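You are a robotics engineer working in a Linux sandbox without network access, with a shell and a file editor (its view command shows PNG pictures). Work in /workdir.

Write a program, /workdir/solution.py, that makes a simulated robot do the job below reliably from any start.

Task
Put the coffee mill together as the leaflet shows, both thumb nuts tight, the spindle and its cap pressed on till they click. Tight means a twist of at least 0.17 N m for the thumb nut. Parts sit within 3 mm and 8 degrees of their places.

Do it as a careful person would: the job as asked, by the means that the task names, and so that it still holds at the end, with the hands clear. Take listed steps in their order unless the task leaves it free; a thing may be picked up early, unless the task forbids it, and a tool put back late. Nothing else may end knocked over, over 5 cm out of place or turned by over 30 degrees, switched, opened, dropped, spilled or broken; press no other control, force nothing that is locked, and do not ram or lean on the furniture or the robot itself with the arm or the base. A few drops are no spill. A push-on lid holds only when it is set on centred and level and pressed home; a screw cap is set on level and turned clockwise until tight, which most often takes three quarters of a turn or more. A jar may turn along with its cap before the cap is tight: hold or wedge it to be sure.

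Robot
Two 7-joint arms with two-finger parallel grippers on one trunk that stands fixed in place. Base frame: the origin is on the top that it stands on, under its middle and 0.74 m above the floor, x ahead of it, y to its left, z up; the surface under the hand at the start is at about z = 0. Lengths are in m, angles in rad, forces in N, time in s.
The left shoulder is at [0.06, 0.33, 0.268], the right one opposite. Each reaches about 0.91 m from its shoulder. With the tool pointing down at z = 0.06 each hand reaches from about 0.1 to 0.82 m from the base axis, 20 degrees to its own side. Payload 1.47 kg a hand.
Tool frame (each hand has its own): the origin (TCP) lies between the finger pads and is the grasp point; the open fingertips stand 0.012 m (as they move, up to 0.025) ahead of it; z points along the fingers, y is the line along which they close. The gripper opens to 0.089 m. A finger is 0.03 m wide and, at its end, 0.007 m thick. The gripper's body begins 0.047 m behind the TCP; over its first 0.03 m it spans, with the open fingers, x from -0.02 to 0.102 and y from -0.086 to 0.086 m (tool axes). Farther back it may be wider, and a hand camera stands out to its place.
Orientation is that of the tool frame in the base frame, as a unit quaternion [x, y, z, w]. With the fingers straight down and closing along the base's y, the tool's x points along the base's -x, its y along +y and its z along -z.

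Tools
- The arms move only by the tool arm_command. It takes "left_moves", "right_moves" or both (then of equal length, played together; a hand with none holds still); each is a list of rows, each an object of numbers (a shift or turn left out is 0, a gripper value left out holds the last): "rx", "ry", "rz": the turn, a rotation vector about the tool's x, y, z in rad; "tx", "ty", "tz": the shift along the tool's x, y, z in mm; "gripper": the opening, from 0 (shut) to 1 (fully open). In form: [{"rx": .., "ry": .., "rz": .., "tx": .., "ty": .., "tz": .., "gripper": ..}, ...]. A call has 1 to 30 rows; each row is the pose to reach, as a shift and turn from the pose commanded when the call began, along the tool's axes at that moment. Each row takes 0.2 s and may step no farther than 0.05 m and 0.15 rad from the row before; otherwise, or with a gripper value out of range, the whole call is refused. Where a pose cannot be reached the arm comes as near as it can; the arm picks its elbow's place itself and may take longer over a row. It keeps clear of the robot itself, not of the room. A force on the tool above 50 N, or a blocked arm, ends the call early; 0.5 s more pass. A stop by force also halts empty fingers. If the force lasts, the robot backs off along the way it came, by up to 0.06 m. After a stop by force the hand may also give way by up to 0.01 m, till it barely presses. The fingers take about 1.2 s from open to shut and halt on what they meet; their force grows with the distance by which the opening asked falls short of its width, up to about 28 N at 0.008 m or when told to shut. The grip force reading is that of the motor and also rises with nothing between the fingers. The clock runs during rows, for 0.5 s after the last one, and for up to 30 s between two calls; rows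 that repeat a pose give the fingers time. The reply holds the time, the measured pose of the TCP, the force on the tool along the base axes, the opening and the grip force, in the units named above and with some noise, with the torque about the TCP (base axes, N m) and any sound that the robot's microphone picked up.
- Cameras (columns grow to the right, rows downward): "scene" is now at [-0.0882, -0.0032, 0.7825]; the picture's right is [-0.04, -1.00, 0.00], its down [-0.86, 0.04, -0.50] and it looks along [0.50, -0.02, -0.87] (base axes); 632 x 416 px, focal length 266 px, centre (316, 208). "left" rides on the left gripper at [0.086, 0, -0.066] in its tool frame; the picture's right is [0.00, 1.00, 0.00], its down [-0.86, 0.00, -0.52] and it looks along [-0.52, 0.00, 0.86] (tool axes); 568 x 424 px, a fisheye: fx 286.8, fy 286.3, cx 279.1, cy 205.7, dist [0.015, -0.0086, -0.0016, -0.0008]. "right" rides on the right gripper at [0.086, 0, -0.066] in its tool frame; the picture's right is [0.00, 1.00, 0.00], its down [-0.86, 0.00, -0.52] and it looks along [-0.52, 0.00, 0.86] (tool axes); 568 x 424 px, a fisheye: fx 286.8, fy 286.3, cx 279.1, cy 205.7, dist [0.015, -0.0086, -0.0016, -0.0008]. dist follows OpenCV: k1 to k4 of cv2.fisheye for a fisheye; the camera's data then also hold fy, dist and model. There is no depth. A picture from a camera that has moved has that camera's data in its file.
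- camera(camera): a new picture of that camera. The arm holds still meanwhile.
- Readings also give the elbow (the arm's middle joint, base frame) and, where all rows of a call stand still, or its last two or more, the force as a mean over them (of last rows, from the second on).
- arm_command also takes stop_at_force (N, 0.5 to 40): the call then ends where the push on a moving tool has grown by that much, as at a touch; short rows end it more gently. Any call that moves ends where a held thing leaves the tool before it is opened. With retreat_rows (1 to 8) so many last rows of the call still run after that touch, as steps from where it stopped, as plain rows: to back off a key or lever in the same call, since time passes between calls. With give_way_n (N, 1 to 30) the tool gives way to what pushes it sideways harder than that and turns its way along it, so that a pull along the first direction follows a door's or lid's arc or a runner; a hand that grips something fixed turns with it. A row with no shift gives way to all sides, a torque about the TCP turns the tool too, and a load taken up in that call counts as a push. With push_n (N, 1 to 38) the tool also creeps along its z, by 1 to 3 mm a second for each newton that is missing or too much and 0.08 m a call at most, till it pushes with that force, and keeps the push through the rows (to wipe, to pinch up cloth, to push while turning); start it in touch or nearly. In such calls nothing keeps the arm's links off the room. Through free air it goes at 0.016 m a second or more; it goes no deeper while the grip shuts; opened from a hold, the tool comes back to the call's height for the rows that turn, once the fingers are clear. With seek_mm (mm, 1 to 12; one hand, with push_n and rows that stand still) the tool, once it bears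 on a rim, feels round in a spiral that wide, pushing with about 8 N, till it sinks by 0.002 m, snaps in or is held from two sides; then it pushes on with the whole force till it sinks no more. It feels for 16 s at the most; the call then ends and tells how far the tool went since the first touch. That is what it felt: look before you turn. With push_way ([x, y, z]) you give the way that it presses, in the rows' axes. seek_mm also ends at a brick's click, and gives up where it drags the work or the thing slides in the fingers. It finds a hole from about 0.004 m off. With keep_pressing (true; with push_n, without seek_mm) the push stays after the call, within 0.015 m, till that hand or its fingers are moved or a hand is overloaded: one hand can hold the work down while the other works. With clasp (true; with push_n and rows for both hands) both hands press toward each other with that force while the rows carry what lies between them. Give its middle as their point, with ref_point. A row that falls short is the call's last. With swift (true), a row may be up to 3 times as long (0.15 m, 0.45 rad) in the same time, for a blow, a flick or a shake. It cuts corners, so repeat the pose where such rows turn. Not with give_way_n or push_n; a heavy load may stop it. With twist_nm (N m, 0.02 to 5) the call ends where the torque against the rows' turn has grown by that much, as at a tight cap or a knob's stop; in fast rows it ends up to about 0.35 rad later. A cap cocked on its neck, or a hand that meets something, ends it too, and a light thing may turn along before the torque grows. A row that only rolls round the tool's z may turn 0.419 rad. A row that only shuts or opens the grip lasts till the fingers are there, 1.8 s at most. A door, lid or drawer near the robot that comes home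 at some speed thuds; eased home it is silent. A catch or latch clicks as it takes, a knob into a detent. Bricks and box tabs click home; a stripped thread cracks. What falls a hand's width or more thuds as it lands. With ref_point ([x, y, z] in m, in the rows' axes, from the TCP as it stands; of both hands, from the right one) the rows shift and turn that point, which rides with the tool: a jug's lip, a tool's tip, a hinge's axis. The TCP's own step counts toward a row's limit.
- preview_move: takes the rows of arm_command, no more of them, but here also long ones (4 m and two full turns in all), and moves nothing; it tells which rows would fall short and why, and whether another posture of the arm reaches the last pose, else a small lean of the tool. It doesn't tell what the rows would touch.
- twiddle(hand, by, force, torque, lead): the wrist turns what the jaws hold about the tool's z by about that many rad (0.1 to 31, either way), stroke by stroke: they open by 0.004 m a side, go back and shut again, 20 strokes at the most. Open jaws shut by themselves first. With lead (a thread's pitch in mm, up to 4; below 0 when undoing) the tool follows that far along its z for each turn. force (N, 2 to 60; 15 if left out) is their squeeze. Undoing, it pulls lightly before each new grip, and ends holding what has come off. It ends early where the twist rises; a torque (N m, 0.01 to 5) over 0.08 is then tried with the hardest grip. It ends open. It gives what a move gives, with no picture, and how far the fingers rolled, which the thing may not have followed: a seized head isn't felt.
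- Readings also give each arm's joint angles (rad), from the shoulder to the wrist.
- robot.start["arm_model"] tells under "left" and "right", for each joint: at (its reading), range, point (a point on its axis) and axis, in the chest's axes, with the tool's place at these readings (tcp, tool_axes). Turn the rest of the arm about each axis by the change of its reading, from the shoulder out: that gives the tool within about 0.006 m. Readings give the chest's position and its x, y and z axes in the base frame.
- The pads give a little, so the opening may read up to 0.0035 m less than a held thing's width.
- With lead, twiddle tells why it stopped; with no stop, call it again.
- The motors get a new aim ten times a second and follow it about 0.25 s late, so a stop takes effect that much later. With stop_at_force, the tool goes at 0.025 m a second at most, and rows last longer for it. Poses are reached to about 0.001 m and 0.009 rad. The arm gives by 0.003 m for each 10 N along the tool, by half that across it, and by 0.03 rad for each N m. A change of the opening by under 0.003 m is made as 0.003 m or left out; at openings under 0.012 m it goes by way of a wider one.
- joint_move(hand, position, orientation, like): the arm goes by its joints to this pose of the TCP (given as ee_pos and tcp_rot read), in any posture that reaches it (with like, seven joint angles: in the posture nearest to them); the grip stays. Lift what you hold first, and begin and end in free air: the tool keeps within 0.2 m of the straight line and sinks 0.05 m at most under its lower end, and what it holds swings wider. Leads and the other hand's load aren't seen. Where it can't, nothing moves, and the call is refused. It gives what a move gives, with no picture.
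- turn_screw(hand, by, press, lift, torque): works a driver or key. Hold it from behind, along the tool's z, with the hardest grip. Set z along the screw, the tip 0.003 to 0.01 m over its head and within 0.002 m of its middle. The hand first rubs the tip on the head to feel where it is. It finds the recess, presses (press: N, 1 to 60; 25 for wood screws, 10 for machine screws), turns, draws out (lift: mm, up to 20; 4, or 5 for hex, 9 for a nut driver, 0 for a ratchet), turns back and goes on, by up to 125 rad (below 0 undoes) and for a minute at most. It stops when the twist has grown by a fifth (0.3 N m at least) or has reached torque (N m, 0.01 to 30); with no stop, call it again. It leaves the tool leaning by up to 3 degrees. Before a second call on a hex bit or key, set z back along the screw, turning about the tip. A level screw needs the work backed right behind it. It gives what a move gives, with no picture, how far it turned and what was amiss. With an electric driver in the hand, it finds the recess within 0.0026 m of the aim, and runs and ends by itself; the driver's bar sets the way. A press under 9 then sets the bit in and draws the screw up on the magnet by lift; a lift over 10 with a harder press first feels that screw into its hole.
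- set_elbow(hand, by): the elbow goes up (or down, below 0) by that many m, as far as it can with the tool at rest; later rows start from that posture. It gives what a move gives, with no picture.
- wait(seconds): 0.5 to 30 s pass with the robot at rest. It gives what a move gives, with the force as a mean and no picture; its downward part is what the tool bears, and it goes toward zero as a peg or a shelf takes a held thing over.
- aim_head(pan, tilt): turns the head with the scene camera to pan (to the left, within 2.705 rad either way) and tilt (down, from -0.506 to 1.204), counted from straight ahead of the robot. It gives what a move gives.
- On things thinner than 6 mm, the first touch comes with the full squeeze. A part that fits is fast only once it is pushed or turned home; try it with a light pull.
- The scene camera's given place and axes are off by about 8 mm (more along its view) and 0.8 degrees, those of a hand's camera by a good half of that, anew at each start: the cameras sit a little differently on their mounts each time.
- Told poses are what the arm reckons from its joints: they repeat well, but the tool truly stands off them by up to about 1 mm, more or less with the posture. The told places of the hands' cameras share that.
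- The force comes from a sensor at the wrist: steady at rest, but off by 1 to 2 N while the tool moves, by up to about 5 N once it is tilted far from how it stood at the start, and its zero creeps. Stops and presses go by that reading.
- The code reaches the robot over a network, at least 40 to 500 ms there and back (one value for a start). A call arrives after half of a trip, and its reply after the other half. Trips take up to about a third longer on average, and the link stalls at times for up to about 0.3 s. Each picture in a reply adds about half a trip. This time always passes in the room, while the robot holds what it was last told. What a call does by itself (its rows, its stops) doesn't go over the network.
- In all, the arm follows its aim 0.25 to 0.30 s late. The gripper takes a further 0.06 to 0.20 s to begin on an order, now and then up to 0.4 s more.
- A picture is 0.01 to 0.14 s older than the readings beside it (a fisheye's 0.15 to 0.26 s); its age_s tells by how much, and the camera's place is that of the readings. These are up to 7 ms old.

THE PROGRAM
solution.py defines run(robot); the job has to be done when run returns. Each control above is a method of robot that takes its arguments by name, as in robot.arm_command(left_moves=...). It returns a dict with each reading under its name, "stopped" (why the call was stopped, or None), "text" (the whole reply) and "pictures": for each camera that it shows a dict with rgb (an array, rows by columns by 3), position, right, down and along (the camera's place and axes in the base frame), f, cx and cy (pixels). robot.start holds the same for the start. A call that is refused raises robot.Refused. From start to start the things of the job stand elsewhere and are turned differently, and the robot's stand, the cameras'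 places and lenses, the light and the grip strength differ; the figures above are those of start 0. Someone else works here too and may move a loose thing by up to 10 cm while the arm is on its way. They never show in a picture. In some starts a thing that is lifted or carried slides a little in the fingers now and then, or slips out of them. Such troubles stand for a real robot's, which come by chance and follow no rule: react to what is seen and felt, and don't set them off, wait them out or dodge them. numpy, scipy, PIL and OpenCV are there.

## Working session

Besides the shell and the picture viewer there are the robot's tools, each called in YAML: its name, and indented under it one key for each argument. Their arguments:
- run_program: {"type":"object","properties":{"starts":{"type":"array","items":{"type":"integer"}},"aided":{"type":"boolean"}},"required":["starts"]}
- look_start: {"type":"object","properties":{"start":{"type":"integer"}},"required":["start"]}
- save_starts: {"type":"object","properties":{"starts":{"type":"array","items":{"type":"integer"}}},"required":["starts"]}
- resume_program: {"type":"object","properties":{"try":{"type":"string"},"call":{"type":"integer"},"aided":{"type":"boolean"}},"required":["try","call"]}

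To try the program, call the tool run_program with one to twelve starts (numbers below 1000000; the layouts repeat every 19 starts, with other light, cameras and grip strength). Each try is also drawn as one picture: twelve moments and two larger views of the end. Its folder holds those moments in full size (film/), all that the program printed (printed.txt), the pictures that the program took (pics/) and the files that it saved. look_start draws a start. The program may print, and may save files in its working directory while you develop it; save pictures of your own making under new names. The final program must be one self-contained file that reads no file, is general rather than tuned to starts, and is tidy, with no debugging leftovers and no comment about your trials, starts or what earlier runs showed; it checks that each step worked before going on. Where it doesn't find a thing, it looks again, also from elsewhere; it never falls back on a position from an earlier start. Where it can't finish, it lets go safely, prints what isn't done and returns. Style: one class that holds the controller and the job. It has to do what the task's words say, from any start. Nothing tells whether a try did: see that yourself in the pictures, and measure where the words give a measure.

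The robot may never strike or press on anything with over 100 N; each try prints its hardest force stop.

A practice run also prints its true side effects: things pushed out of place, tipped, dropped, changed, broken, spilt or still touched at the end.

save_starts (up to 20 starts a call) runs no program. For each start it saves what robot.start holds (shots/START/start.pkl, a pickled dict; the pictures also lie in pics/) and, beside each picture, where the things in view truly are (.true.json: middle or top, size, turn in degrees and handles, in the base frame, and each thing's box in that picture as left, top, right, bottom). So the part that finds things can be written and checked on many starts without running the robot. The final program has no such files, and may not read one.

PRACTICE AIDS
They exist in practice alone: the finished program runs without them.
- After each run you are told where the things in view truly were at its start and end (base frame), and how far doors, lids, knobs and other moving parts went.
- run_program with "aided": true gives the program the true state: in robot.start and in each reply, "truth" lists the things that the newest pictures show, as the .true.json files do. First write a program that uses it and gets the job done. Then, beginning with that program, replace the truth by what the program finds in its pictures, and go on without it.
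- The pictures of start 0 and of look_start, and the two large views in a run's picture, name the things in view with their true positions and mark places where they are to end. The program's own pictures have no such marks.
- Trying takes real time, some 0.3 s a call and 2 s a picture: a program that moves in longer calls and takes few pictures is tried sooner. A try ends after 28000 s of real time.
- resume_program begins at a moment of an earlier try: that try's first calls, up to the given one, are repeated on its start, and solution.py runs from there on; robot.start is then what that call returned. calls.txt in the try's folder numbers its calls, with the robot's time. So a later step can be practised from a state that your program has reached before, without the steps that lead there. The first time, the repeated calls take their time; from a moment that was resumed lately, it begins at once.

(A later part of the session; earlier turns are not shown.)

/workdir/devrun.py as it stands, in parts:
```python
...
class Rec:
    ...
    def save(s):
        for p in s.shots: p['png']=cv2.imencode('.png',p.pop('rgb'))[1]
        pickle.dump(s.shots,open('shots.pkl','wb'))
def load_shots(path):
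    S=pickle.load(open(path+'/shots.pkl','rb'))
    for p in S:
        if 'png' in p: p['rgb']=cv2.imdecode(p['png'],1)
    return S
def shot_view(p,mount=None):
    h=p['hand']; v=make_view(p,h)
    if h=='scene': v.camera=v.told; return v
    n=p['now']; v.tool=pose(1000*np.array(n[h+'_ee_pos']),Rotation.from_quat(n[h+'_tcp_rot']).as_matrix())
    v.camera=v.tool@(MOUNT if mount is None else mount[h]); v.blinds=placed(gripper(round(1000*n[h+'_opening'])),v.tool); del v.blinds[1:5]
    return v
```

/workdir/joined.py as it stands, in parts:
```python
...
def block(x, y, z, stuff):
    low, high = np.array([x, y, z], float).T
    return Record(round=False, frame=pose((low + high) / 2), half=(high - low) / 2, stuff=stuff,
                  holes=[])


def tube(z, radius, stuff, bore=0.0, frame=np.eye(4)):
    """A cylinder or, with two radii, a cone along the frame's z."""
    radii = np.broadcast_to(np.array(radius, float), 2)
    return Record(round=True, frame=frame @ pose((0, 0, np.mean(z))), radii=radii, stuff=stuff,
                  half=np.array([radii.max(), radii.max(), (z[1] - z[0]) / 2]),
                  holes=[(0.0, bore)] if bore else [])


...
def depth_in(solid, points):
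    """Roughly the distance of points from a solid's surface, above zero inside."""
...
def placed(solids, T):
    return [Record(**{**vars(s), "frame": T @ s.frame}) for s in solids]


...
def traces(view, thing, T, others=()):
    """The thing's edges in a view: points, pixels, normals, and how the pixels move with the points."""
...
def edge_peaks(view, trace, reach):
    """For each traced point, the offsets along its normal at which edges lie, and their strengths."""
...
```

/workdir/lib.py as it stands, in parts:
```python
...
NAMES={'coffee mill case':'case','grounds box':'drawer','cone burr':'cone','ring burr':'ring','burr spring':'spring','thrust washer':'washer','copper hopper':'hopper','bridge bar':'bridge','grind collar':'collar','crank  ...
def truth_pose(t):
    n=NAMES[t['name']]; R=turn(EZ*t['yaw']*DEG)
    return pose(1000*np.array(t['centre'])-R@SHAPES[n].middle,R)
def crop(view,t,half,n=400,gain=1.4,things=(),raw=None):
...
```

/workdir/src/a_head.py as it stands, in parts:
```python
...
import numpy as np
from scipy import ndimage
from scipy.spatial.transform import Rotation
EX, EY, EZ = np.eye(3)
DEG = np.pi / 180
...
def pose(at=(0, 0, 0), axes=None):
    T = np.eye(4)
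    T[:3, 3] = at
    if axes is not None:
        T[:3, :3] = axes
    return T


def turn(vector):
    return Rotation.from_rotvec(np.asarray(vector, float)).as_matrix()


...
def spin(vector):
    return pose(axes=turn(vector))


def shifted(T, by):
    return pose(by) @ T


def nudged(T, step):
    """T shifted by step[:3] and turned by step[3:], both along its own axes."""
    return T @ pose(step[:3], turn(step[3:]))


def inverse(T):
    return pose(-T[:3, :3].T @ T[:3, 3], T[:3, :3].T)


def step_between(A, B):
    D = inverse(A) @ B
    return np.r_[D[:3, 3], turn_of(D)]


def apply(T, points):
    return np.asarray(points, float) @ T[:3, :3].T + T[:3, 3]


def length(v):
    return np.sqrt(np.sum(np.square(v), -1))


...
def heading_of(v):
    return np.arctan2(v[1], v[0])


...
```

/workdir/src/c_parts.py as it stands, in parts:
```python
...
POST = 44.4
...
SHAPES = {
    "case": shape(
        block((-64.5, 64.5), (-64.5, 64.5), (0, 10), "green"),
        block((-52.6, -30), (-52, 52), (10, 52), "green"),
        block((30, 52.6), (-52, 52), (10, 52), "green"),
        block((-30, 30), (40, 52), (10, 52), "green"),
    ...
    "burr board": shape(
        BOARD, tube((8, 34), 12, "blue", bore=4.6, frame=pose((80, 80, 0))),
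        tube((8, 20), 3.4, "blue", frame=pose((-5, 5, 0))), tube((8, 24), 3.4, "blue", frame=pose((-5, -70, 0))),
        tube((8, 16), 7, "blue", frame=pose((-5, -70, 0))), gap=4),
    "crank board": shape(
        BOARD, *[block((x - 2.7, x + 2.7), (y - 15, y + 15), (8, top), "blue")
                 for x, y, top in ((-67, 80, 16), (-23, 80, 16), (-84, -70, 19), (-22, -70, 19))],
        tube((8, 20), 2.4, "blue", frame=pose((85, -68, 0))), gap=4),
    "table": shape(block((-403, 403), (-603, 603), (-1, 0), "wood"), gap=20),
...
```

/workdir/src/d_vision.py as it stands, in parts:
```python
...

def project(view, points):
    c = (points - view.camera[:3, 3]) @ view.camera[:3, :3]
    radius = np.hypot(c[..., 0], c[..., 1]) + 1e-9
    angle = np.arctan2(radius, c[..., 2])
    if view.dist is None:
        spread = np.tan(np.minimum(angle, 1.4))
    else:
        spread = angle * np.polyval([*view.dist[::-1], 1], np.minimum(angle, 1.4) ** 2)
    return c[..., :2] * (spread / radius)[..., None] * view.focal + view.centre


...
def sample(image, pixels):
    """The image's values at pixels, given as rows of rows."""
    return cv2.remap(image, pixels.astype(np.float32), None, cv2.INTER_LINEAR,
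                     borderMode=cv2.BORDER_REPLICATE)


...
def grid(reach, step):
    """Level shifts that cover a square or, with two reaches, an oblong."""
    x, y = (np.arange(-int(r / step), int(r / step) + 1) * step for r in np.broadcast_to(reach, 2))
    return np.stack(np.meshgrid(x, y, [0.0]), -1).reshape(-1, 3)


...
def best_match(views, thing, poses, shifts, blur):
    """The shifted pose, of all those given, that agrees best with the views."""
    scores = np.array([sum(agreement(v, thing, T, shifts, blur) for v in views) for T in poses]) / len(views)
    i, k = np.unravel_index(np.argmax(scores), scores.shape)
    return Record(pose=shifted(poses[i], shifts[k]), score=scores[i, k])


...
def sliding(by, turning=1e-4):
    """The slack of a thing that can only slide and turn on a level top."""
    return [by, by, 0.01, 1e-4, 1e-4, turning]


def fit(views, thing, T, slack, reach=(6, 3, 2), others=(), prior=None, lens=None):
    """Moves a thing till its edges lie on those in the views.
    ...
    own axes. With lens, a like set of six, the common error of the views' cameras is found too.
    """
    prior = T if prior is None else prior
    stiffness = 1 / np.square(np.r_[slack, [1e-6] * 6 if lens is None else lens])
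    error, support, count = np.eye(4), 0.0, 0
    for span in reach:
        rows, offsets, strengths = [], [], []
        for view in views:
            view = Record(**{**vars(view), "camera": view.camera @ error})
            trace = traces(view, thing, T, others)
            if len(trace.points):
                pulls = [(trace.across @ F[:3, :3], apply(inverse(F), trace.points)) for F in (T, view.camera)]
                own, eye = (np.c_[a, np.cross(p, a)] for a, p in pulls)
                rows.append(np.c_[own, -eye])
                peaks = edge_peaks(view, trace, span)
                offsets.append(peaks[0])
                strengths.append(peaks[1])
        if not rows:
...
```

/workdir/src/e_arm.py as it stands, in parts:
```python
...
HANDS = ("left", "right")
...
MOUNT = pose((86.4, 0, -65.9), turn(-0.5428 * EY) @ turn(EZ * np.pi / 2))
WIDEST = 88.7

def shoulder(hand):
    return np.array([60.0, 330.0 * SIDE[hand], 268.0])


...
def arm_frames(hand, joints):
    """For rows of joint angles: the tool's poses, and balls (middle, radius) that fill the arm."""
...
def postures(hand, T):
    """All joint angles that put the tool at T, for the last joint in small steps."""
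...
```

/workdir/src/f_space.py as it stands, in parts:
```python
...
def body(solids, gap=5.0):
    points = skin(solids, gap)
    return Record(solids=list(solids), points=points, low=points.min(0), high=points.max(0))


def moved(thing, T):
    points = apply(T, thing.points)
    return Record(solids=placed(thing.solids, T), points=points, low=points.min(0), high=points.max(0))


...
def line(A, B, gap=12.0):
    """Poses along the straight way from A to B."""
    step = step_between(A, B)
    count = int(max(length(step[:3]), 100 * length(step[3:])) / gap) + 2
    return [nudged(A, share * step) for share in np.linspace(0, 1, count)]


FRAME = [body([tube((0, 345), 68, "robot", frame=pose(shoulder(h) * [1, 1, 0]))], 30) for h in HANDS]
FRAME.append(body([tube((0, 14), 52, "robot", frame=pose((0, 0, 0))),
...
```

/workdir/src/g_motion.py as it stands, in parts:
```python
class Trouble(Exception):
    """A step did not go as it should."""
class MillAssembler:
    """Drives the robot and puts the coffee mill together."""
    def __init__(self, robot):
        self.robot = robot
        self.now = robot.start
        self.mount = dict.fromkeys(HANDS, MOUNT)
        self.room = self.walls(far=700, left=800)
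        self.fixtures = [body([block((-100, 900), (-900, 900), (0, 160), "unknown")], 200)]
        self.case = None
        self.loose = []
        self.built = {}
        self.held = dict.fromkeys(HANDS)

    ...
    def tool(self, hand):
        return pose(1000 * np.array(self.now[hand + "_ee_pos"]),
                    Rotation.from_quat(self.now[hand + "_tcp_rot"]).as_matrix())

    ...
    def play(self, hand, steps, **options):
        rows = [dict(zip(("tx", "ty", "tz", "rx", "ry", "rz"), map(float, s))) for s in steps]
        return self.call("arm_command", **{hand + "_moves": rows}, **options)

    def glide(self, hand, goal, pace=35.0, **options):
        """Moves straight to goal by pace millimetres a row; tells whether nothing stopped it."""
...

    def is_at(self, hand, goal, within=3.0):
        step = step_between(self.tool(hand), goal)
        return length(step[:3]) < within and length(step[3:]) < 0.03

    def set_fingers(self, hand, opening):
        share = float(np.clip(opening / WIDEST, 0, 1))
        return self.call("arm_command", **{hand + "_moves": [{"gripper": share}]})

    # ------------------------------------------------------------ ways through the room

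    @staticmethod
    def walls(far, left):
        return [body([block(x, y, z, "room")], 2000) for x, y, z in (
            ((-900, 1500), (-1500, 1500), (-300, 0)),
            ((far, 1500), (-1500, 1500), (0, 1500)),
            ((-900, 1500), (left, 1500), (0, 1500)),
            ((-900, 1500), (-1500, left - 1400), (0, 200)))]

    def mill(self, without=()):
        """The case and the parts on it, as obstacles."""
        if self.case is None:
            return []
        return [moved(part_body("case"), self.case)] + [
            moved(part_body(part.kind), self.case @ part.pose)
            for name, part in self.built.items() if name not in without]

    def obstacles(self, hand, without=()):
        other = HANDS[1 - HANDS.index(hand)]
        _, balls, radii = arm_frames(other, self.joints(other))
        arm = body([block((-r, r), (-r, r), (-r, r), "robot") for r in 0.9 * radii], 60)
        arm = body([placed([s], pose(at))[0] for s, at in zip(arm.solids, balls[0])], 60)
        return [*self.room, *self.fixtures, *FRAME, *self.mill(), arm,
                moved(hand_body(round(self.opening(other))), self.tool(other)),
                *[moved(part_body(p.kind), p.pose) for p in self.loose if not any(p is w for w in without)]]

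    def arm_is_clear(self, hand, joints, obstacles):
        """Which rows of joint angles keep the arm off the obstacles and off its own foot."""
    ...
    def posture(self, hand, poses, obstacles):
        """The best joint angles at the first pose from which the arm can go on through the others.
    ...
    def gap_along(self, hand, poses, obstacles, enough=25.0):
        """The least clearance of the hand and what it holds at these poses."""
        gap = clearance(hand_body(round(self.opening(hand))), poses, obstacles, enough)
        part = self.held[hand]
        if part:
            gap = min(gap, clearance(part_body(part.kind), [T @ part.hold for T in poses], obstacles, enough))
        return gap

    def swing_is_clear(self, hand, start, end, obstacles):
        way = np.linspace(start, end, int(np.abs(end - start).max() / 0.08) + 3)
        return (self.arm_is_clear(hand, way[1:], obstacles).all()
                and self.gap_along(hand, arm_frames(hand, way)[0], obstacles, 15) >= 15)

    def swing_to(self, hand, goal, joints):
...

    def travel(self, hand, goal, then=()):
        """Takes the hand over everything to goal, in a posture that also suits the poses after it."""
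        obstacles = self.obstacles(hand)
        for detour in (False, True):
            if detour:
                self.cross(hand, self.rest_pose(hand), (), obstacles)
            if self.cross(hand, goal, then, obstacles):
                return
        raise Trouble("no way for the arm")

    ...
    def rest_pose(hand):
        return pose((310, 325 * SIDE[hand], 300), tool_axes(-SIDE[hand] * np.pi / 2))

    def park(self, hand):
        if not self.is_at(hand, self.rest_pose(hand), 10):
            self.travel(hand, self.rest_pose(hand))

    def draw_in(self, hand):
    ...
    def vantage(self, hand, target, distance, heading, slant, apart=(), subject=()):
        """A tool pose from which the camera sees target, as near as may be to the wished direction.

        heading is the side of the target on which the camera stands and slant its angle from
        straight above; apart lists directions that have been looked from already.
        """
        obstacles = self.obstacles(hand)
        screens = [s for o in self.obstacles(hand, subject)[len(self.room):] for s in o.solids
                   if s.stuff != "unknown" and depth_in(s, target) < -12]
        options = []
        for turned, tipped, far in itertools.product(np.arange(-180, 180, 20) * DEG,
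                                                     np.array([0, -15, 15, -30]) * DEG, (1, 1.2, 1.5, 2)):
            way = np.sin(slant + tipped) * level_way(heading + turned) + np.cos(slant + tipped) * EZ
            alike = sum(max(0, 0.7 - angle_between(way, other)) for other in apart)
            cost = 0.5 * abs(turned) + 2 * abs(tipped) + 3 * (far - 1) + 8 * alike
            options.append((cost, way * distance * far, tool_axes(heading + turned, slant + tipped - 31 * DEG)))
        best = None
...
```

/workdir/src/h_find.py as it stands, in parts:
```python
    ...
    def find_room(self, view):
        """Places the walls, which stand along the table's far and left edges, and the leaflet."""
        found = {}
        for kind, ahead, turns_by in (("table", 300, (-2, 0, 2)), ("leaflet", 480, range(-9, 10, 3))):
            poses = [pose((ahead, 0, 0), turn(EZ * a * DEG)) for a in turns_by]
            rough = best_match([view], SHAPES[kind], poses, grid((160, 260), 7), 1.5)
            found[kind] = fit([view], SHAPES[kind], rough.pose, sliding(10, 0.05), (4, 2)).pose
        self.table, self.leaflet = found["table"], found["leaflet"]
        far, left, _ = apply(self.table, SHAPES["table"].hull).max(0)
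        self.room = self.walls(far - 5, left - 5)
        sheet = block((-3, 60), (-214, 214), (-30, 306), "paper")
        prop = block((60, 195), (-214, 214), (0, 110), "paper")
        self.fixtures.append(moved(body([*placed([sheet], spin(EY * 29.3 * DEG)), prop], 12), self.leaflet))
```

View /workdir/v/a.png

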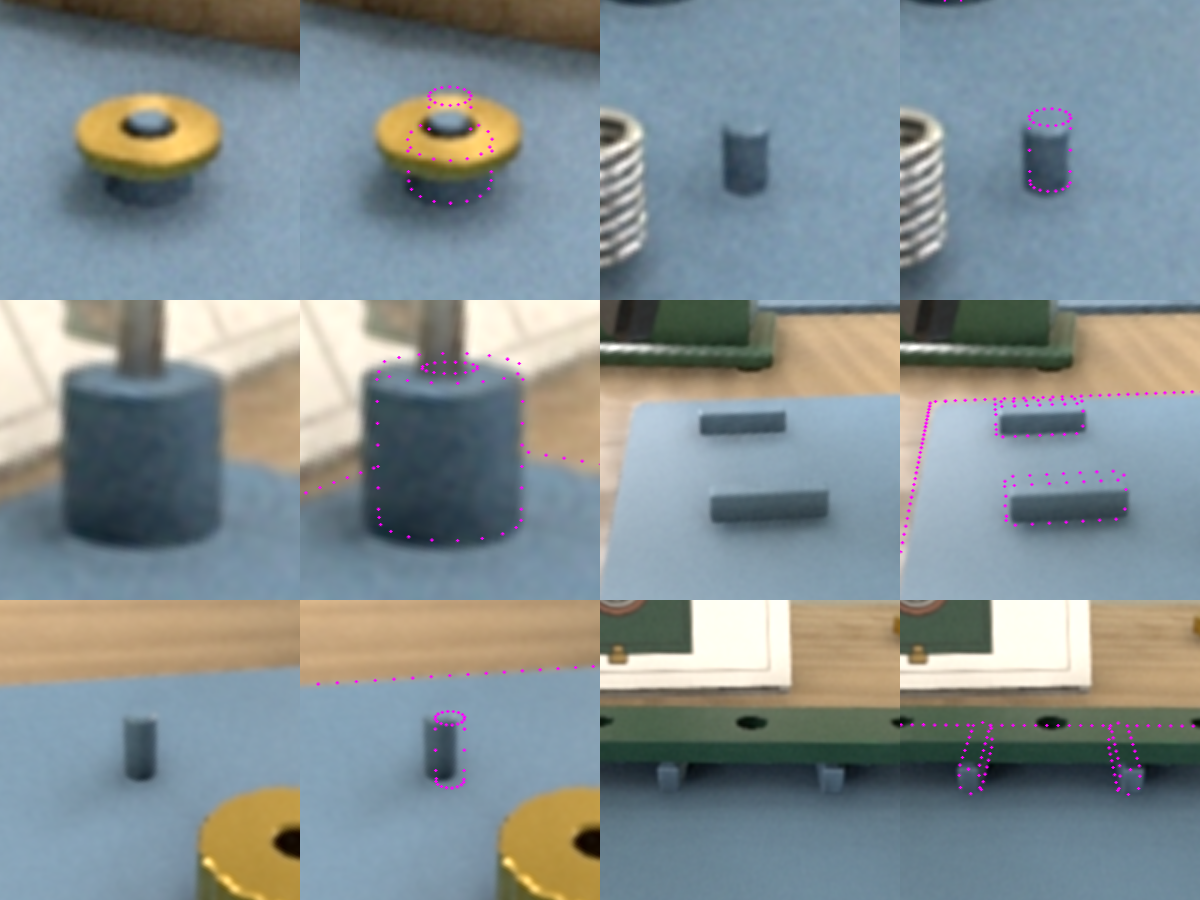

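```bash
cd /workdir && python3 - <<'E'
p='src/c_parts.py'; s=open(p).read()
s=s.replace('tube((8, 34), 12, "blue", bore=4.6','tube((8, 33.5), 13, "blue", bore=4.6').replace('tube((8, 20), 3.4, "blue"','tube((8, 18), 3.5, "blue"').replace('tube((8, 24), 3.4, "blue"','tube((8, 19.5), 3.5, "blue"')
s=s.replace('''(8, top), "blue")
                 for x, y, top in ((-67, 80, 16), (-23, 80, 16), (-84, -70, 19), (-22, -70, 19))],''','''(8, 16), "blue")
                 for x, y in ((-67, 80), (-23, 80), (-84, -70), (-22, -70))],''').replace('(85, -68, 0)','(85, -69, 0)')
s=s.rstrip()+'''

# The leaflet's steps in order: the part and its place on the case.
STEPS = {name: Record(kind=name.split()[-1], pose=pose(at)) for name, at in {
    "drawer": (0, -10, 10), "spindle": (0, 0, 60), "cone": (0, 0, 71), "ring": (0, 0, 60),
    "spring": (0, 0, 95), "washer": (0, 0, 117), "hopper": (0, 0, 71), "bridge": (0, 0, 121),
    "first nut": (-POST, 0, 128), "second nut": (POST, 0, 128), "collar": (0, 0, 128),
    "crank": (0, 0, 146), "cap": (0, 0, 158), "grip": (76.5, 0, 151.5)}.items()}

# Where each part is held: its width between the fingers, and the heights that have this width.
WAISTS = {"drawer": (56, 6, 36), "spindle": (8, 52, 100), "cone": (18.4, 15, 23.8), "ring": (47.6, 0, 23.8),
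          "spring": (14, 0, 22), "washer": (23.6, 0, 3.6), "hopper": (60.2, 0, 50), "bridge": (24, 0, 6.8),
          "nut": (24.2, 4, 14), "collar": (29.8, 0, 17.6), "crank": (19.8, 0, 11.8), "cap": (17.1, 0, 13),
          "grip": (24.5, 22, 31)}
'''
open(p,'w').write(s)

p='src/f_space.py'; s=open(p).read()
a=s.index('FRAME = [')
s=s[:a]+'''def column(hand):
    solids = [tube((0, 15), 66, "robot"), tube((15, 170), 54, "robot"), tube((170, 345), 66, "robot"),
              block((-115, -40), (-32, 32), (10, 100), "robot")]
    return body(placed(solids, pose(shoulder(hand) * [1, 1, 0])), 25)


def slabs(*spans):
    return [body([block(*span, "room")], 2000) for span in spans]


FRAME = [*map(column, HANDS),
         body([tube((0, 85), 51, "robot"), block((-110, 70), (-27, 27), (80, 111), "robot"),
               block((-70, 12), (-20, 20), (110, 800), "robot")], 12)]
FLOOR = slabs(((-900, 1500), (-1500, 1500), (-300, 0)))

# What stands around the table, counted from its middle: the far wall, the left wall with its
# window and sill, and the things on the counter to the right.
SURROUNDINGS = slabs(((400, 1500), (-1500, 1500), (0, 1500)), ((-50, 500), (600, 1500), (0, 1500)),
                     ((-1200, 500), (600, 1500), (0, 240)), ((-1200, 500), (690, 1500), (0, 1500)),
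                     ((-1200, 10), (548, 700), (160, 245)), ((-1200, 500), (-1500, -690), (0, 320)))
'''
open(p,'w').write(s)

p='src/g_motion.py'; s=open(p).read()
a=s.index('        self.room = self.walls('); b=s.index('        self.case = None')
s=s[:a]+'''        self.chance = np.random.default_rng(0)
        self.room = FLOOR
        self.fixtures = []
        self.unseen = slabs(((-100, 900), (-900, 900), (0, 150)))
'''+s[b:]
a=s.index('    @staticmethod\n    def walls'); b=s.index('    def mill(')
s=s[:a]+s[b:]
s=s.replace('return [*self.room, *self.fixtures, *FRAME','return [*self.room, *self.unseen, *self.fixtures, *FRAME')
s=s.replace('''        screens = [s for o in self.obstacles(hand, subject)[len(self.room):] for s in o.solids
                   if s.stuff != "unknown" and depth_in(s, target) < -12]''','''        screens = [s for o in self.obstacles(hand, subject) for s in o.solids
                   if s.stuff != "room" and depth_in(s, target) < -12]''')
s=s.replace('''        arm = body([block((-r, r), (-r, r), (-r, r), "robot") for r in 0.9 * radii], 60)
        arm = body([placed([s], pose(at))[0] for s, at in zip(arm.solids, balls[0])], 60)
''','''        arm = body([tube((-r, r), r, "robot", frame=pose(at)) for at, r in zip(balls[0], radii)], 60)
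''')
a=s.index('    def travel('); b=s.index('    @staticmethod\n    def rest_pose')
s=s[:a]+'''    def route(self, hand, start, end, obstacles, tries):
        """Joint angles to swing through from start to end: straight, or by a waypoint drawn by chance."""
        if self.swing_is_clear(hand, start, end, obstacles):
            return [end]
        for spread in np.linspace(0.3, 1.5, tries):
            middle = start + self.chance.uniform(0.15, 0.85) * (end - start)
            T = arm_frames(hand, middle)[0][0]
            by = spread * self.chance.normal(size=4)
            via = postures(hand, pose(T[:3, 3] + [80 * by[0] + 30, 70 * by[1], 60 * abs(by[2])],
                                      turn(0.7 * by[3] * EZ) @ T[:3, :3]))
            via = via[self.arm_is_clear(hand, via, obstacles)] if len(via) else via
            if len(via):
                via = via[np.argmin(length(via - middle))]
                if (self.swing_is_clear(hand, via, end, obstacles)
                        and self.swing_is_clear(hand, start, via, obstacles)):
                    return [via, end]
        return None

    def travel(self, hand, goal, then=()):
        """Takes the hand over everything to goal, in a posture that also suits the poses after it."""
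        self.park(HANDS[1 - HANDS.index(hand)])
        if not (self.cross(hand, goal, then) or self.cross(hand, self.rest_pose(hand), ())
                and self.cross(hand, goal, then)):
            raise Trouble("no way for the arm")

    def cross(self, hand, goal, then):
        """Rises no more than it must, swings across and comes down."""
        obstacles = self.obstacles(hand)
        for tries, height in itertools.product((0, 14), (0, 100, 140, 180, 220, 260, 300, 350)):
            here, joints = self.tool(hand), self.joints(hand)
            start, end = (shifted(T, EZ * max(0, height - T[2, 3])) for T in (here, goal))
            if min(self.gap_along(hand, [T], obstacles, 16) for T in (start, end)) < 16:
                continue
            plan = self.posture(hand, [*line(end, goal, 80)[:-1], goal, *then], obstacles)
            risen = np.r_[postures(hand, start), [joints + 1]] if height > here[2, 3] else joints[None]
            risen = risen[np.argmin(length(risen - joints))]
            stops = plan and self.route(hand, risen, plan.joints, obstacles, tries)
            if not stops:
                continue
            if height > here[2, 3]:
                self.glide(hand, start)
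                if not self.swing_is_clear(hand, self.joints(hand), stops[0], obstacles, 8):
                    continue
            if (all(self.swing_to(hand, arm_frames(hand, via)[0][0], via) for via in stops[:-1])
                    and self.swing_to(hand, end, plan.joints)):
                if end[2, 3] > goal[2, 3] and not self.glide(hand, goal):
                    raise Trouble("the hand met something on its way down")
                return self.is_at(hand, goal, 6)
        return False

'''+s[b:]
s=s.replace('''    def swing_is_clear(self, hand, start, end, obstacles):''','''    def swing_is_clear(self, hand, start, end, obstacles, gap=15):''').replace("obstacles, 15) >= 15)","obstacles, gap) >= gap)")
s=s.replace('''        if not self.is_at(hand, self.rest_pose(hand), 10):
            self.travel(hand, self.rest_pose(hand))
''','''        rest = self.rest_pose(hand)
        if not (self.is_at(hand, rest, 10) or self.cross(hand, rest, ())):
            raise Trouble("no way for the arm to its rest")
''')
s=s.replace('''    def is_at(''','''    def follow(self, hand, poses, **options):
        return self.play(hand, [step_between(self.tool(hand), T) for T in poses], **options)

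    def is_at(''')
open(p,'w').write(s)

p='src/h_find.py'; s=open(p).read()
s=s.replace('''        far, left, _ = apply(self.table, SHAPES["table"].hull).max(0)
        self.room = self.walls(far - 5, left - 5)
''','''        self.room = FLOOR + [moved(slab, pose(self.table[:3, 3])) for slab in SURROUNDINGS]
''')
s+='''
    def spot_case(self, view):
        """The case's rough pose, from the green patch whose edges suit it best."""
        shifts = grid((330, 480), 5) + [350, 0, 0]
        colour = np.log(sample(view.rgb, project(view, (shifts + 45 * EZ).reshape(193, -1, 3))) + 14)
        green = (colour[..., 1] - np.maximum(colour[..., 0], colour[..., 2] - 0.03) > 0.02).astype(np.float32)
        green = cv2.blur(green, (23, 23)).ravel()
        green[apply(inverse(self.leaflet), shifts)[:, 0] > -40] *= 0.5
        at = shifts[np.argmax(green)]
        poses = [pose(at, turn(EZ * a * DEG)) for a in range(0, 180, 5)]
        return best_match([view], SHAPES["case"], poses, grid(30, 3), 0).pose

    def case_in(self, view, near, reach):
        """The case's pose in one hand's view, near a pose or its quarter turn."""
        poses = [near @ spin(EZ * (a + b) * DEG) for a in (0, 90) for b in range(-9, 10, 3)]
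        rough = best_match([view], SHAPES["case"], poses, grid(reach, 3), 1.5).pose
        return fit([view], SHAPES["case"], rough, [6, 6, 6, 0.02, 0.02, 0.05], (4, 3, 2))

    def calibrate(self, hand, views):
        """Finds how the hand's camera truly sits, from views of the case from several sides."""
        corners = SHAPES["case"].points[::25]
        seen = [(view, self.case_in(view, self.case, 24)) for view in views]
        marks = []
        for view, found in seen:
            T = found.pose if found.pose[:3, 0] @ self.case[:3, 0] > 0 else found.pose @ spin(EZ * np.pi)
            marks.append(project(view, apply(T, corners)))

        def unpack(x):
            return nudged(self.case, np.r_[x[:2], 0, 0, 0, x[2]]), nudged(np.eye(4), x[3:])

        def misses(x):
            T, error = unpack(x)
            pixels = [project(recamera(view, error), apply(T, corners)) for view in views]
            return np.r_[np.ravel(np.array(pixels) - marks) / 3, x[3:] / LENS_SLACK]

        T, error = unpack(optimize.least_squares(misses, np.zeros(9), loss="soft_l1").x)
        found = fit([recamera(view, error) for view in views], SHAPES["case"], T, sliding(3, 0.02), (3, 2, 2),
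                    lens=LENS_SLACK)
        self.mount[hand] = self.mount[hand] @ error @ found.error
        self.case = found.pose
        for view in views:
            view.camera = view.tool @ self.mount[hand]
        return found.support
'''
open(p,'w').write(s)
p='src/d_vision.py'; s=open(p).read()
s=s.replace('''def project(''','''def recamera(view, error):
    return Record(**{**vars(view), "camera": view.camera @ error})


def project(''',1).replace('view = Record(**{**vars(view), "camera": view.camera @ error})\n            trace','view = recamera(view, error)\n            trace')
open(p,'w').write(s)
p='src/e_arm.py'; s=open(p).read()
s=s.replace('WIDEST =','LENS_SLACK = np.array([4, 4, 4, 0.012, 0.012, 0.012])\nWIDEST =')
open(p,'w').write(s)
p='src/a_head.py'; s=open(p).read()
s=s.replace('import ndimage','import ndimage, optimize')
open(p,'w').write(s)
E
cat >> devrun.py <<'E'
class Fake:
    class Refused(Exception): pass
    def __init__(s,st): s.start=st
LAY=pickle.load(open('/workdir/layouts.pkl','rb'))
def lay(s,name): return [t for t in LAY[s%19] if NAMES.get(t['name'],t['name'])==name]
E
cat > t_cal.py <<'E'
from devrun import *
import sys,glob
for run in sys.argv[1:]:
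    S=load_shots(run); s=int(run.split('start')[1]); m=MillAssembler(Fake(S[0]['now'])); t0=time.time()
    v=shot_view(S[0]); m.find_room(v); m.case=m.spot_case(v); C=truth_pose(lay(s,'case')[0])
    f=lambda T:(step_between(C,T)*[1,1,1,0,0,1/DEG])[[0,1,5]]
    print(s,'scene',f(m.case))
    for h in HANDS:
        V=[shot_view(p) for p in S if p['hand']==h and p['tag']=='case']
        if not V: continue
        r=m.case_in(V[1],m.case,30); m.case=pose(r.pose[:3,3]*[1,1,0],turn(EZ*heading_of(r.pose[:3,0])))
        sup=m.calibrate(h,V)
        print('  ',h,f(m.case),round(sup,2),step_between(MOUNT,m.mount[h])*[1,1,1,57.3,57.3,57.3],'per view',[np.round(fit([v],SHAPES['case'],m.case,sliding(3,.02),(3,2)).pose[:2,3]-m.case[:2,3],1).tolist() for v in V],round(time.time()-t0,1))
E
python3 t_cal.py runs/010_start39 runs/011_start*
```

```text
39 scene [ -8.   0. 180.]
   left [ -0.22  -0.2  179.43] 0.51 [ 1.29  0.71 -2.36 -0.14 -0.85  0.31] per view [[-0.4, 0.3], [0.3, -0.0], [-0.2, 0.1], [0.5, -0.9]] 4.0
   right [  -0.34    0.05 -179.11] 0.4 [-2.47  4.35  6.62  0.25  0.17 -0.9 ] per view [[0.3, -0.0], [0.0, -0.3], [-0.1, -0.1], [-0.2, 0.5]] 6.0
0 scene [  0.06  11.18 180.  ]
   left [   0.02    0.15 -179.92] 0.49 [ 2.27  0.97 -3.49 -0.23 -0.21 -0.04] per view [[0.0, 0.2], [0.1, -0.3], [-0.2, 0.0], [0.0, -0.1]] 4.0
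21 scene [  3.52   0.79 179.  ]
   left [  -0.56    0.19 -179.6 ] 0.45 [-2.81 -3.13  1.26 -0.12  0.1   0.05] per view [[-0.1, 0.2], [0.1, -0.1], [-0.4, -0.1], [0.2, -0.2]] 3.8
22 scene [8.89 3.31 2.  ]
   left [ 0.17  0.02 -0.19] 0.47 [ 2.95  1.63  1.12  0.1  -0.18  0.23] per view [[0.1, 0.2], [0.1, -0.2], [-0.1, 0.1], [-0.0, -0.2]] 4.2
   right [ 0.35 -0.17  0.35] 0.48 [ 2.02  0.98 -2.13  0.1  -0.08 -0.15] per view [[-0.1, 0.4], [0.3, -0.3], [-0.1, 0.1], [-0.1, -0.3]] 6.3
23 scene [20.23 -3.95 -2.  ]
   left [ 0.37  0.38 -1.6 ] 0.47 [-0.2  -1.6  -0.05 -0.86 -0.25  1.14] per view [[-0.0, -0.1], [-0.0, -0.4], [-0.3, 0.3], [0.6, -0.3]] 3.8
24 scene [  1.83 -11.25 179.  ]
   left [  0.58   1.   179.01] 0.45 [ 0.24  4.45 -6.73 -0.01  0.33  0.76] per view [[0.1, 0.4], [0.1, -0.4], [-0.1, 0.2], [-0.1, -0.7]] 3.7
25 scene [  2.98  -0.37 178.  ]
   left [  0.61  -0.07 178.68] 0.49 [ -2.32  -2.3  -13.47  -0.27  -0.     0.75] per view [[0.2, 0.7], [0.2, -0.3], [0.2, 0.1], [-0.3, -0.6]] 4.1
   right [  0.33  -0.21 179.75] 0.51 [ 2.17 -1.2  -7.63  0.02 -0.07  0.38] per view [[-0.1, 0.1], [0.2, 0.1], [0.0, -0.1], [-0.1, -0.0]] 6.5
```

```bash
cd /workdir && cat > t_cal.py <<'E'
from devrun import *
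import sys,glob
for run in sys.argv[1:]:
    S=load_shots(run); s=int(run.split('start')[1]); m=MillAssembler(Fake(S[0]['now'])); t0=time.time()
    v=shot_view(S[0]); m.find_room(v); m.case=m.spot_case(v); C=truth_pose(lay(s,'case')[0])
    f=lambda T:(step_between(C,T)*[1,1,1,0,0,1/DEG])[[0,1,5]]
    print(s,'scene',f(m.case))
    for h in HANDS:
        V=[shot_view(p) for p in S if p['hand']==h and p['tag']=='case']
        if not V: continue
        r=m.case_in(V[1],m.case,30); m.case=pose(r.pose[:3,3]*[1,1,0],turn(EZ*heading_of(r.pose[:3,0])))
        sup=m.calibrate(h,V)
        print('  ',h,f(m.case),round(sup,2),step_between(MOUNT,m.mount[h])*[1,1,1,57.3,57.3,57.3])
        V=[shot_view(p,m.mount) for p in S if p['hand']==h]
        r=fit(V,SHAPES['case'],m.case,sliding(3,.03),(5,4,3,2,2),lens=LENS_SLACK); V=[recamera(v,r.error) for v in V]
        print('   all ',f(r.pose),round(r.support,2),step_between(MOUNT,m.mount[h]@r.error)*[1,1,1,57.3,57.3,57.3],[np.round(fit([v],SHAPES['case'],r.pose,sliding(3,.02),(3,2)).pose[:2,3]-r.pose[:2,3],1).tolist() for v in V])
        if s==25: save(f'v/{h}.png',[crop(v,r.pose[:3,3]+60*EZ,105,520,1.6,things=[(SHAPES['case'],r.pose)]) for v in V[:4]+V[5:7]],3)
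E
python3 t_cal.py runs/010_start39 runs/011_start2[25]
```

```text
39 scene [ -8.   0. 180.]
   left [ -0.22  -0.2  179.43] 0.51 [ 1.29  0.71 -2.36 -0.14 -0.85  0.31]
   all  [  -0.24   -0.18 -179.74] 0.48 [ 0.02  0.22 -0.69 -0.25 -0.56 -0.47] [[-0.1, 0.4], [0.3, 0.1], [-0.3, -0.1], [0.7, -1.3], [0.3, 0.1], [0.1, -0.0], [-0.2, -0.1], [-1.8, -2.5], [-0.6, -3.2]]
   right [  -0.34    0.05 -179.11] 0.4 [-2.47  4.35  6.62  0.25  0.17 -0.9 ]
   all  [  -0.5    -0.01 -179.6 ] 0.39 [-0.11  4.37  7.86  0.24 -0.38 -0.56] [[0.2, -0.1], [0.1, -0.5], [0.3, -0.2], [-0.2, 0.5], [0.1, 0.2], [0.0, 0.6], [-0.9, 1.6], [-1.8, 0.4], [1.6, 0.2]]
22 scene [8.89 3.31 2.  ]
   left [ 0.17  0.02 -0.19] 0.47 [ 2.95  1.63  1.12  0.1  -0.18  0.23]
   all  [ 0.1  -0.05  0.38] 0.47 [ 2.04  2.23  2.16  0.25  0.02 -0.29] [[0.1, 0.3], [0.0, 0.0], [-0.1, 0.1], [0.0, -0.3], [0.6, -0.1], [-0.2, -0.3], [0.1, -0.1], [-1.8, -3.4], [-0.7, -4.9]]
   right [ 0.35 -0.17  0.35] 0.48 [ 2.02  0.98 -2.13  0.1  -0.08 -0.15]
   all  [ 0.48 -0.29  0.24] 0.46 [ 2.82  0.85 -0.81  0.04 -0.26 -0.1 ] [[-0.5, 0.5], [0.0, -0.6], [0.2, -0.2], [0.1, -0.1], [0.8, 0.5], [0.1, 0.3], [-0.4, 0.5], [-0.5, 1.0], [1.7, -0.7]]
25 scene [  2.98  -0.37 178.  ]
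   left [  0.61  -0.07 178.68] 0.49 [ -2.32  -2.3  -13.47  -0.27  -0.     0.75]
   all  [  0.67   0.04 179.71] 0.49 [ -3.22  -1.74 -11.42  -0.18   0.17  -0.3 ] [[0.6, 0.7], [0.1, -0.0], [-0.1, 0.0], [-0.4, -0.2], [0.3, -0.2], [0.0, -0.2], [-0.0, -0.0], [-0.9, -1.9], [-0.6, -4.1]]
   right [  0.33  -0.21 179.75] 0.51 [ 2.17 -1.2  -7.63  0.02 -0.07  0.38]
   all  [  0.13  -0.05 179.6 ] 0.49 [ 3.16 -1.69 -5.54 -0.06 -0.26  0.51] [[-0.5, -0.1], [0.1, -0.2], [0.3, -0.4], [-0.0, -0.1], [0.5, 0.9], [-0.1, 0.3], [-0.4, 0.8], [-0.5, 1.6], [0.0, 1.2]]
```

View /workdir/v/left.png

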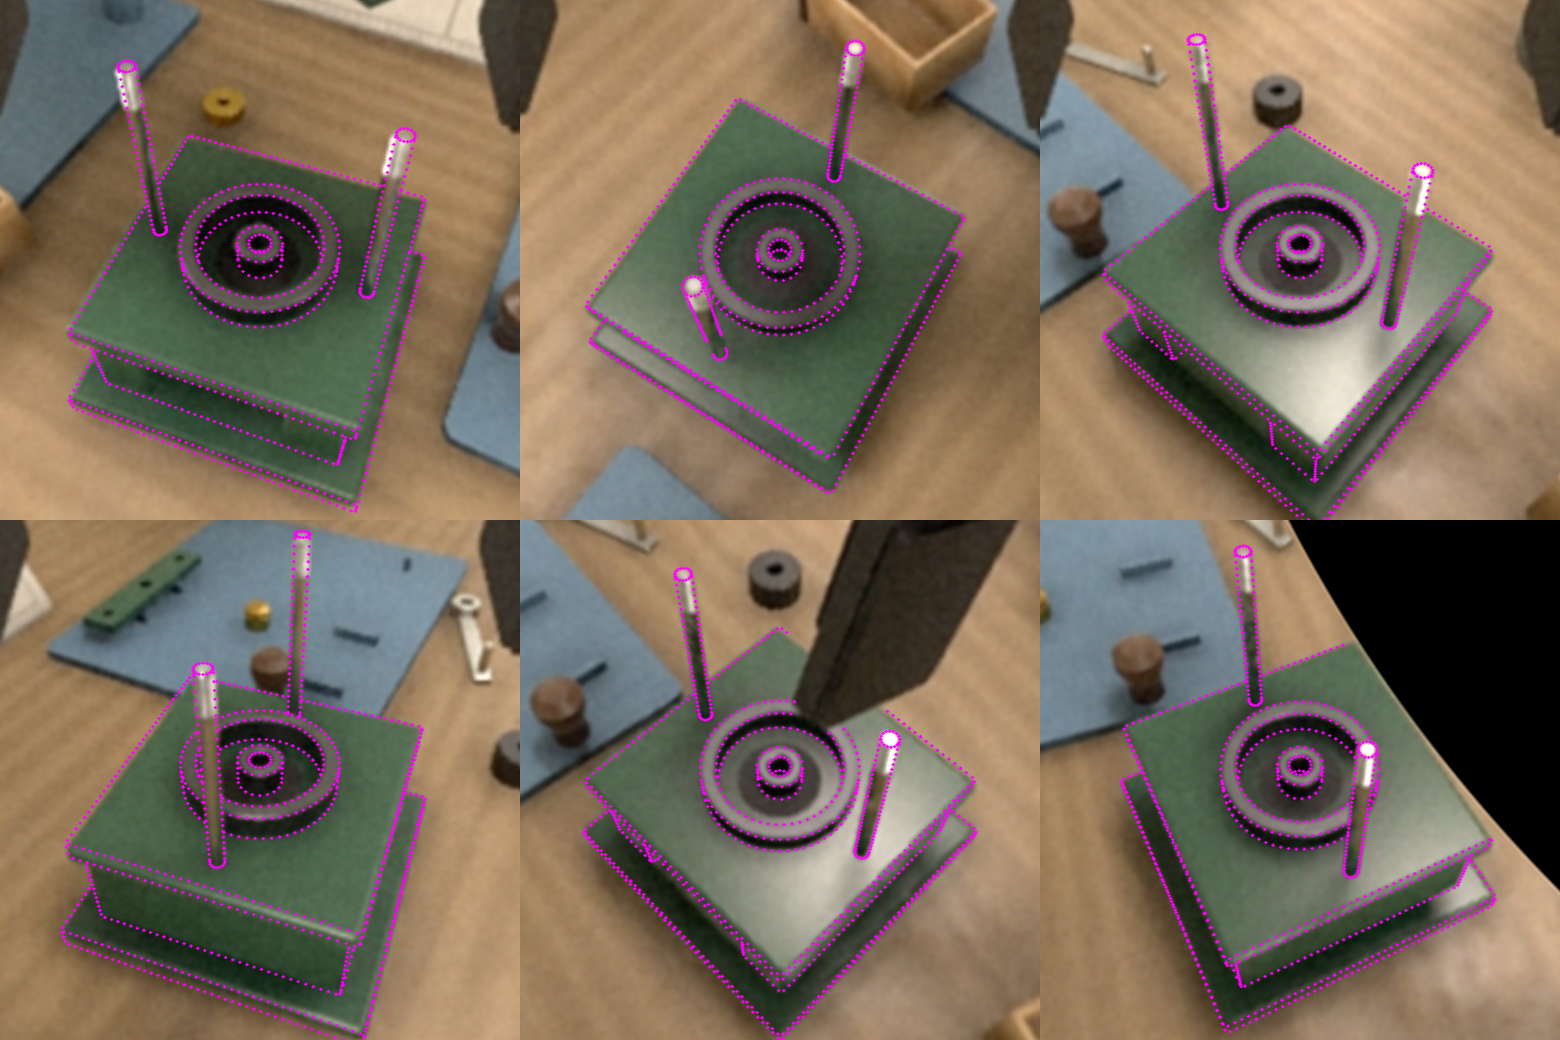

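```bash
cd /workdir && cat > t_cal2.py <<'E'
from devrun import *
import sys,copy
def bundle(V,T,free):
    x=np.zeros(17); sig=np.array([5,5,5,.02,.02,.03, 8,8,8,.02,.02,.02, .03,5,5,.03,.02])*free+1e-7
    def un(x):
        out=[]
        for v in V:
            w=recamera(v,nudged(np.eye(4),x[6:12])); w.focal=v.focal*(1+x[12]); w.centre=v.centre+x[13:15]; w.dist=np.array(v.dist)+[x[15],0,0,0]; out.append(w)
        return out,nudged(T,x[:6])@np.diag([1+x[16]]*3+[1])
    for span in (5,4,3,2,2,1.5):
        W,P=un(x); obs=[]
        for w in W:
            t=traces(w,SHAPES['case'],nudged(T,x[:6]))
            if not len(t.points): obs.append(None); continue
            loc=apply(inverse(nudged(T,x[:6])),t.points); t.pixels=project(w,apply(P,loc))
            o,s=edge_peaks(w,t,span); odds=s*np.exp(-.5*(o/(.6*span))**2); k=odds.argmax(1); i=np.arange(len(k))
            obs.append((loc,t.pixels+o[i,k][:,None]*t.normals,t.normals,np.sqrt(odds[i,k])))
        def f(x):
            W,P=un(x)
            return np.r_[np.concatenate([((project(w,apply(P,o[0]))-o[1])*o[2]).sum(1)*o[3] for w,o in zip(W,obs) if o]),x/sig*.5]
        r=optimize.least_squares(f,x,loss='cauchy',f_scale=.5,x_scale=sig,max_nfev=8); x=r.x
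    return x,r.cost
for run in sys.argv[1:]:
    S=load_shots(run); s=int(run.split('start')[1]); m=MillAssembler(Fake(S[0]['now']))
    v=shot_view(S[0]); m.find_room(v); m.case=m.spot_case(v)
    for h in HANDS:
        V=[shot_view(p) for p in S if p['hand']==h and p['tag']=='case']
        r=m.case_in(V[1],m.case,30); m.case=pose(r.pose[:3,3]*[1,1,0],turn(EZ*heading_of(r.pose[:3,0])))
        m.calibrate(h,V); V=[shot_view(p,m.mount) for p in S if p['hand']==h]; e0=step_between(MOUNT,m.mount[h])
        for name,ex in (('base',[]),('f',[12]),('z',[2]),('z,f',[2,12]),('z,scale',[2,16]),('all',[2,3,4,12,13,14,15])):
            free=np.zeros(17); free[[0,1,5,6,7,8,9,10,11]+ex]=1
            x,c=bundle(V,m.case,free); x[6:12]+=e0
            print(s,h[0],name.ljust(8),round(c),np.round(x*[1,1,1,57,57,57,1,1,1,57,57,57,100,1,1,100,100],1)[2:].tolist())
E
python3 t_cal2.py runs/010_start39 runs/011_start25
```

```text
39 l base     512 [0.0, -0.0, -0.0, 0.8, 0.3, 0.7, -0.5, -0.1, -0.6, -0.5, 0.0, 0.0, -0.0, 0.0, -0.0]
39 l f        506 [0.0, 0.0, -0.0, 0.8, 0.3, -0.1, -4.4, -0.3, -0.6, -0.5, 1.0, -0.0, -0.0, 0.0, -0.0]
39 l z        498 [1.9, -0.0, -0.0, 0.8, 0.4, 1.9, -2.2, -0.1, -0.6, -0.4, 0.0, 0.0, 0.0, 0.0, -0.0]
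39 l z,f      486 [2.0, -0.0, -0.0, 0.8, 0.3, 1.0, -6.3, -0.3, -0.6, -0.5, 1.1, -0.0, 0.0, -0.0, -0.0]
39 l z,scale  486 [1.5, -0.0, 0.0, 0.8, 0.2, 1.3, -0.9, -0.1, -0.6, -0.4, 0.0, -0.0, -0.0, 0.0, -0.8]
39 l all      469 [2.9, -0.0, -0.1, 0.5, 0.7, 2.6, -7.3, -1.7, 1.3, -0.0, 1.3, 10.4, 8.3, -0.3, -0.0]
39 r base     351 [0.0, 0.0, 0.0, -0.5, -0.3, 4.9, 7.8, 0.4, -0.3, -0.5, 0.0, -0.0, -0.0, 0.0, -0.0]
39 r f        350 [0.0, 0.0, -0.0, -0.4, -2.2, 4.5, 8.5, 0.3, 0.1, -0.5, -0.7, -0.0, -0.0, -0.0, -0.0]
39 r z        347 [1.4, 0.0, 0.0, -0.5, -0.3, 6.0, 6.6, 0.5, -0.4, -0.5, 0.0, 0.0, 0.0, 0.0, -0.0]
39 r z,f      340 [1.7, 0.0, 0.0, -0.5, -2.1, 5.8, 7.3, 0.4, 0.1, -0.4, -0.7, -0.0, -0.0, -0.0, -0.0]
39 r z,scale  349 [1.1, 0.0, -0.0, -0.6, -0.1, 4.7, 7.6, 0.2, -0.4, -0.5, -0.0, 0.0, 0.0, -0.0, -0.7]
39 r all      326 [0.5, -0.0, 0.2, -0.4, -0.9, 6.0, 1.9, 0.4, -1.7, -0.6, 2.0, -7.7, 1.1, -1.3, -0.0]
25 l base     501 [0.0, 0.0, -0.0, 1.0, -3.1, -1.8, -11.5, -0.2, 0.1, -0.3, 0.0, -0.0, -0.0, 0.0, -0.0]
25 l f        496 [0.0, 0.0, -0.0, 1.0, -3.1, -2.0, -14.0, -0.2, 0.1, -0.3, 0.7, 0.0, -0.0, -0.0, -0.0]
25 l z        505 [0.8, 0.0, 0.0, 1.0, -3.1, -1.4, -12.3, -0.2, 0.1, -0.2, 0.0, -0.0, -0.0, 0.0, -0.0]
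25 l z,f      494 [0.9, 0.0, -0.0, 1.0, -2.9, -1.5, -14.9, -0.2, 0.1, -0.2, 0.7, -0.0, -0.0, -0.0, -0.0]
25 l z,scale  474 [0.8, -0.0, -0.0, 1.0, -3.1, -1.0, -11.4, -0.0, 0.1, -0.3, 0.0, 0.0, 0.0, 0.0, -0.7]
25 l all      483 [1.1, 0.3, -0.0, 0.9, -3.0, -1.5, -18.5, -0.7, 1.2, -0.1, 2.1, 5.6, 2.6, -1.0, -0.0]
25 r base     447 [0.0, -0.0, -0.0, -0.1, 3.1, -1.9, -5.5, -0.1, -0.2, 0.5, 0.0, -0.0, -0.0, 0.0, -0.0]
25 r f        434 [0.0, -0.0, -0.0, -0.1, 2.9, -1.7, -8.9, -0.1, -0.2, 0.5, 0.9, -0.0, -0.0, -0.0, -0.0]
25 r z        442 [0.9, -0.0, -0.0, -0.1, 2.9, -1.4, -6.3, -0.1, -0.2, 0.5, 0.0, 0.0, -0.0, 0.0, -0.0]
25 r z,f      432 [0.6, -0.0, -0.0, -0.1, 2.8, -1.4, -9.1, -0.1, -0.2, 0.5, 0.8, -0.0, 0.0, -0.0, -0.0]
25 r z,scale  376 [0.3, -0.0, 0.0, -0.1, 3.0, -1.8, -4.8, -0.1, -0.3, 0.5, 0.0, -0.0, 0.0, -0.0, -1.0]
25 r all      420 [0.8, -0.1, -0.2, -0.1, 2.8, -1.4, -12.5, -0.2, -0.4, 0.5, 2.2, -0.8, 0.6, -1.0, -0.0]
```

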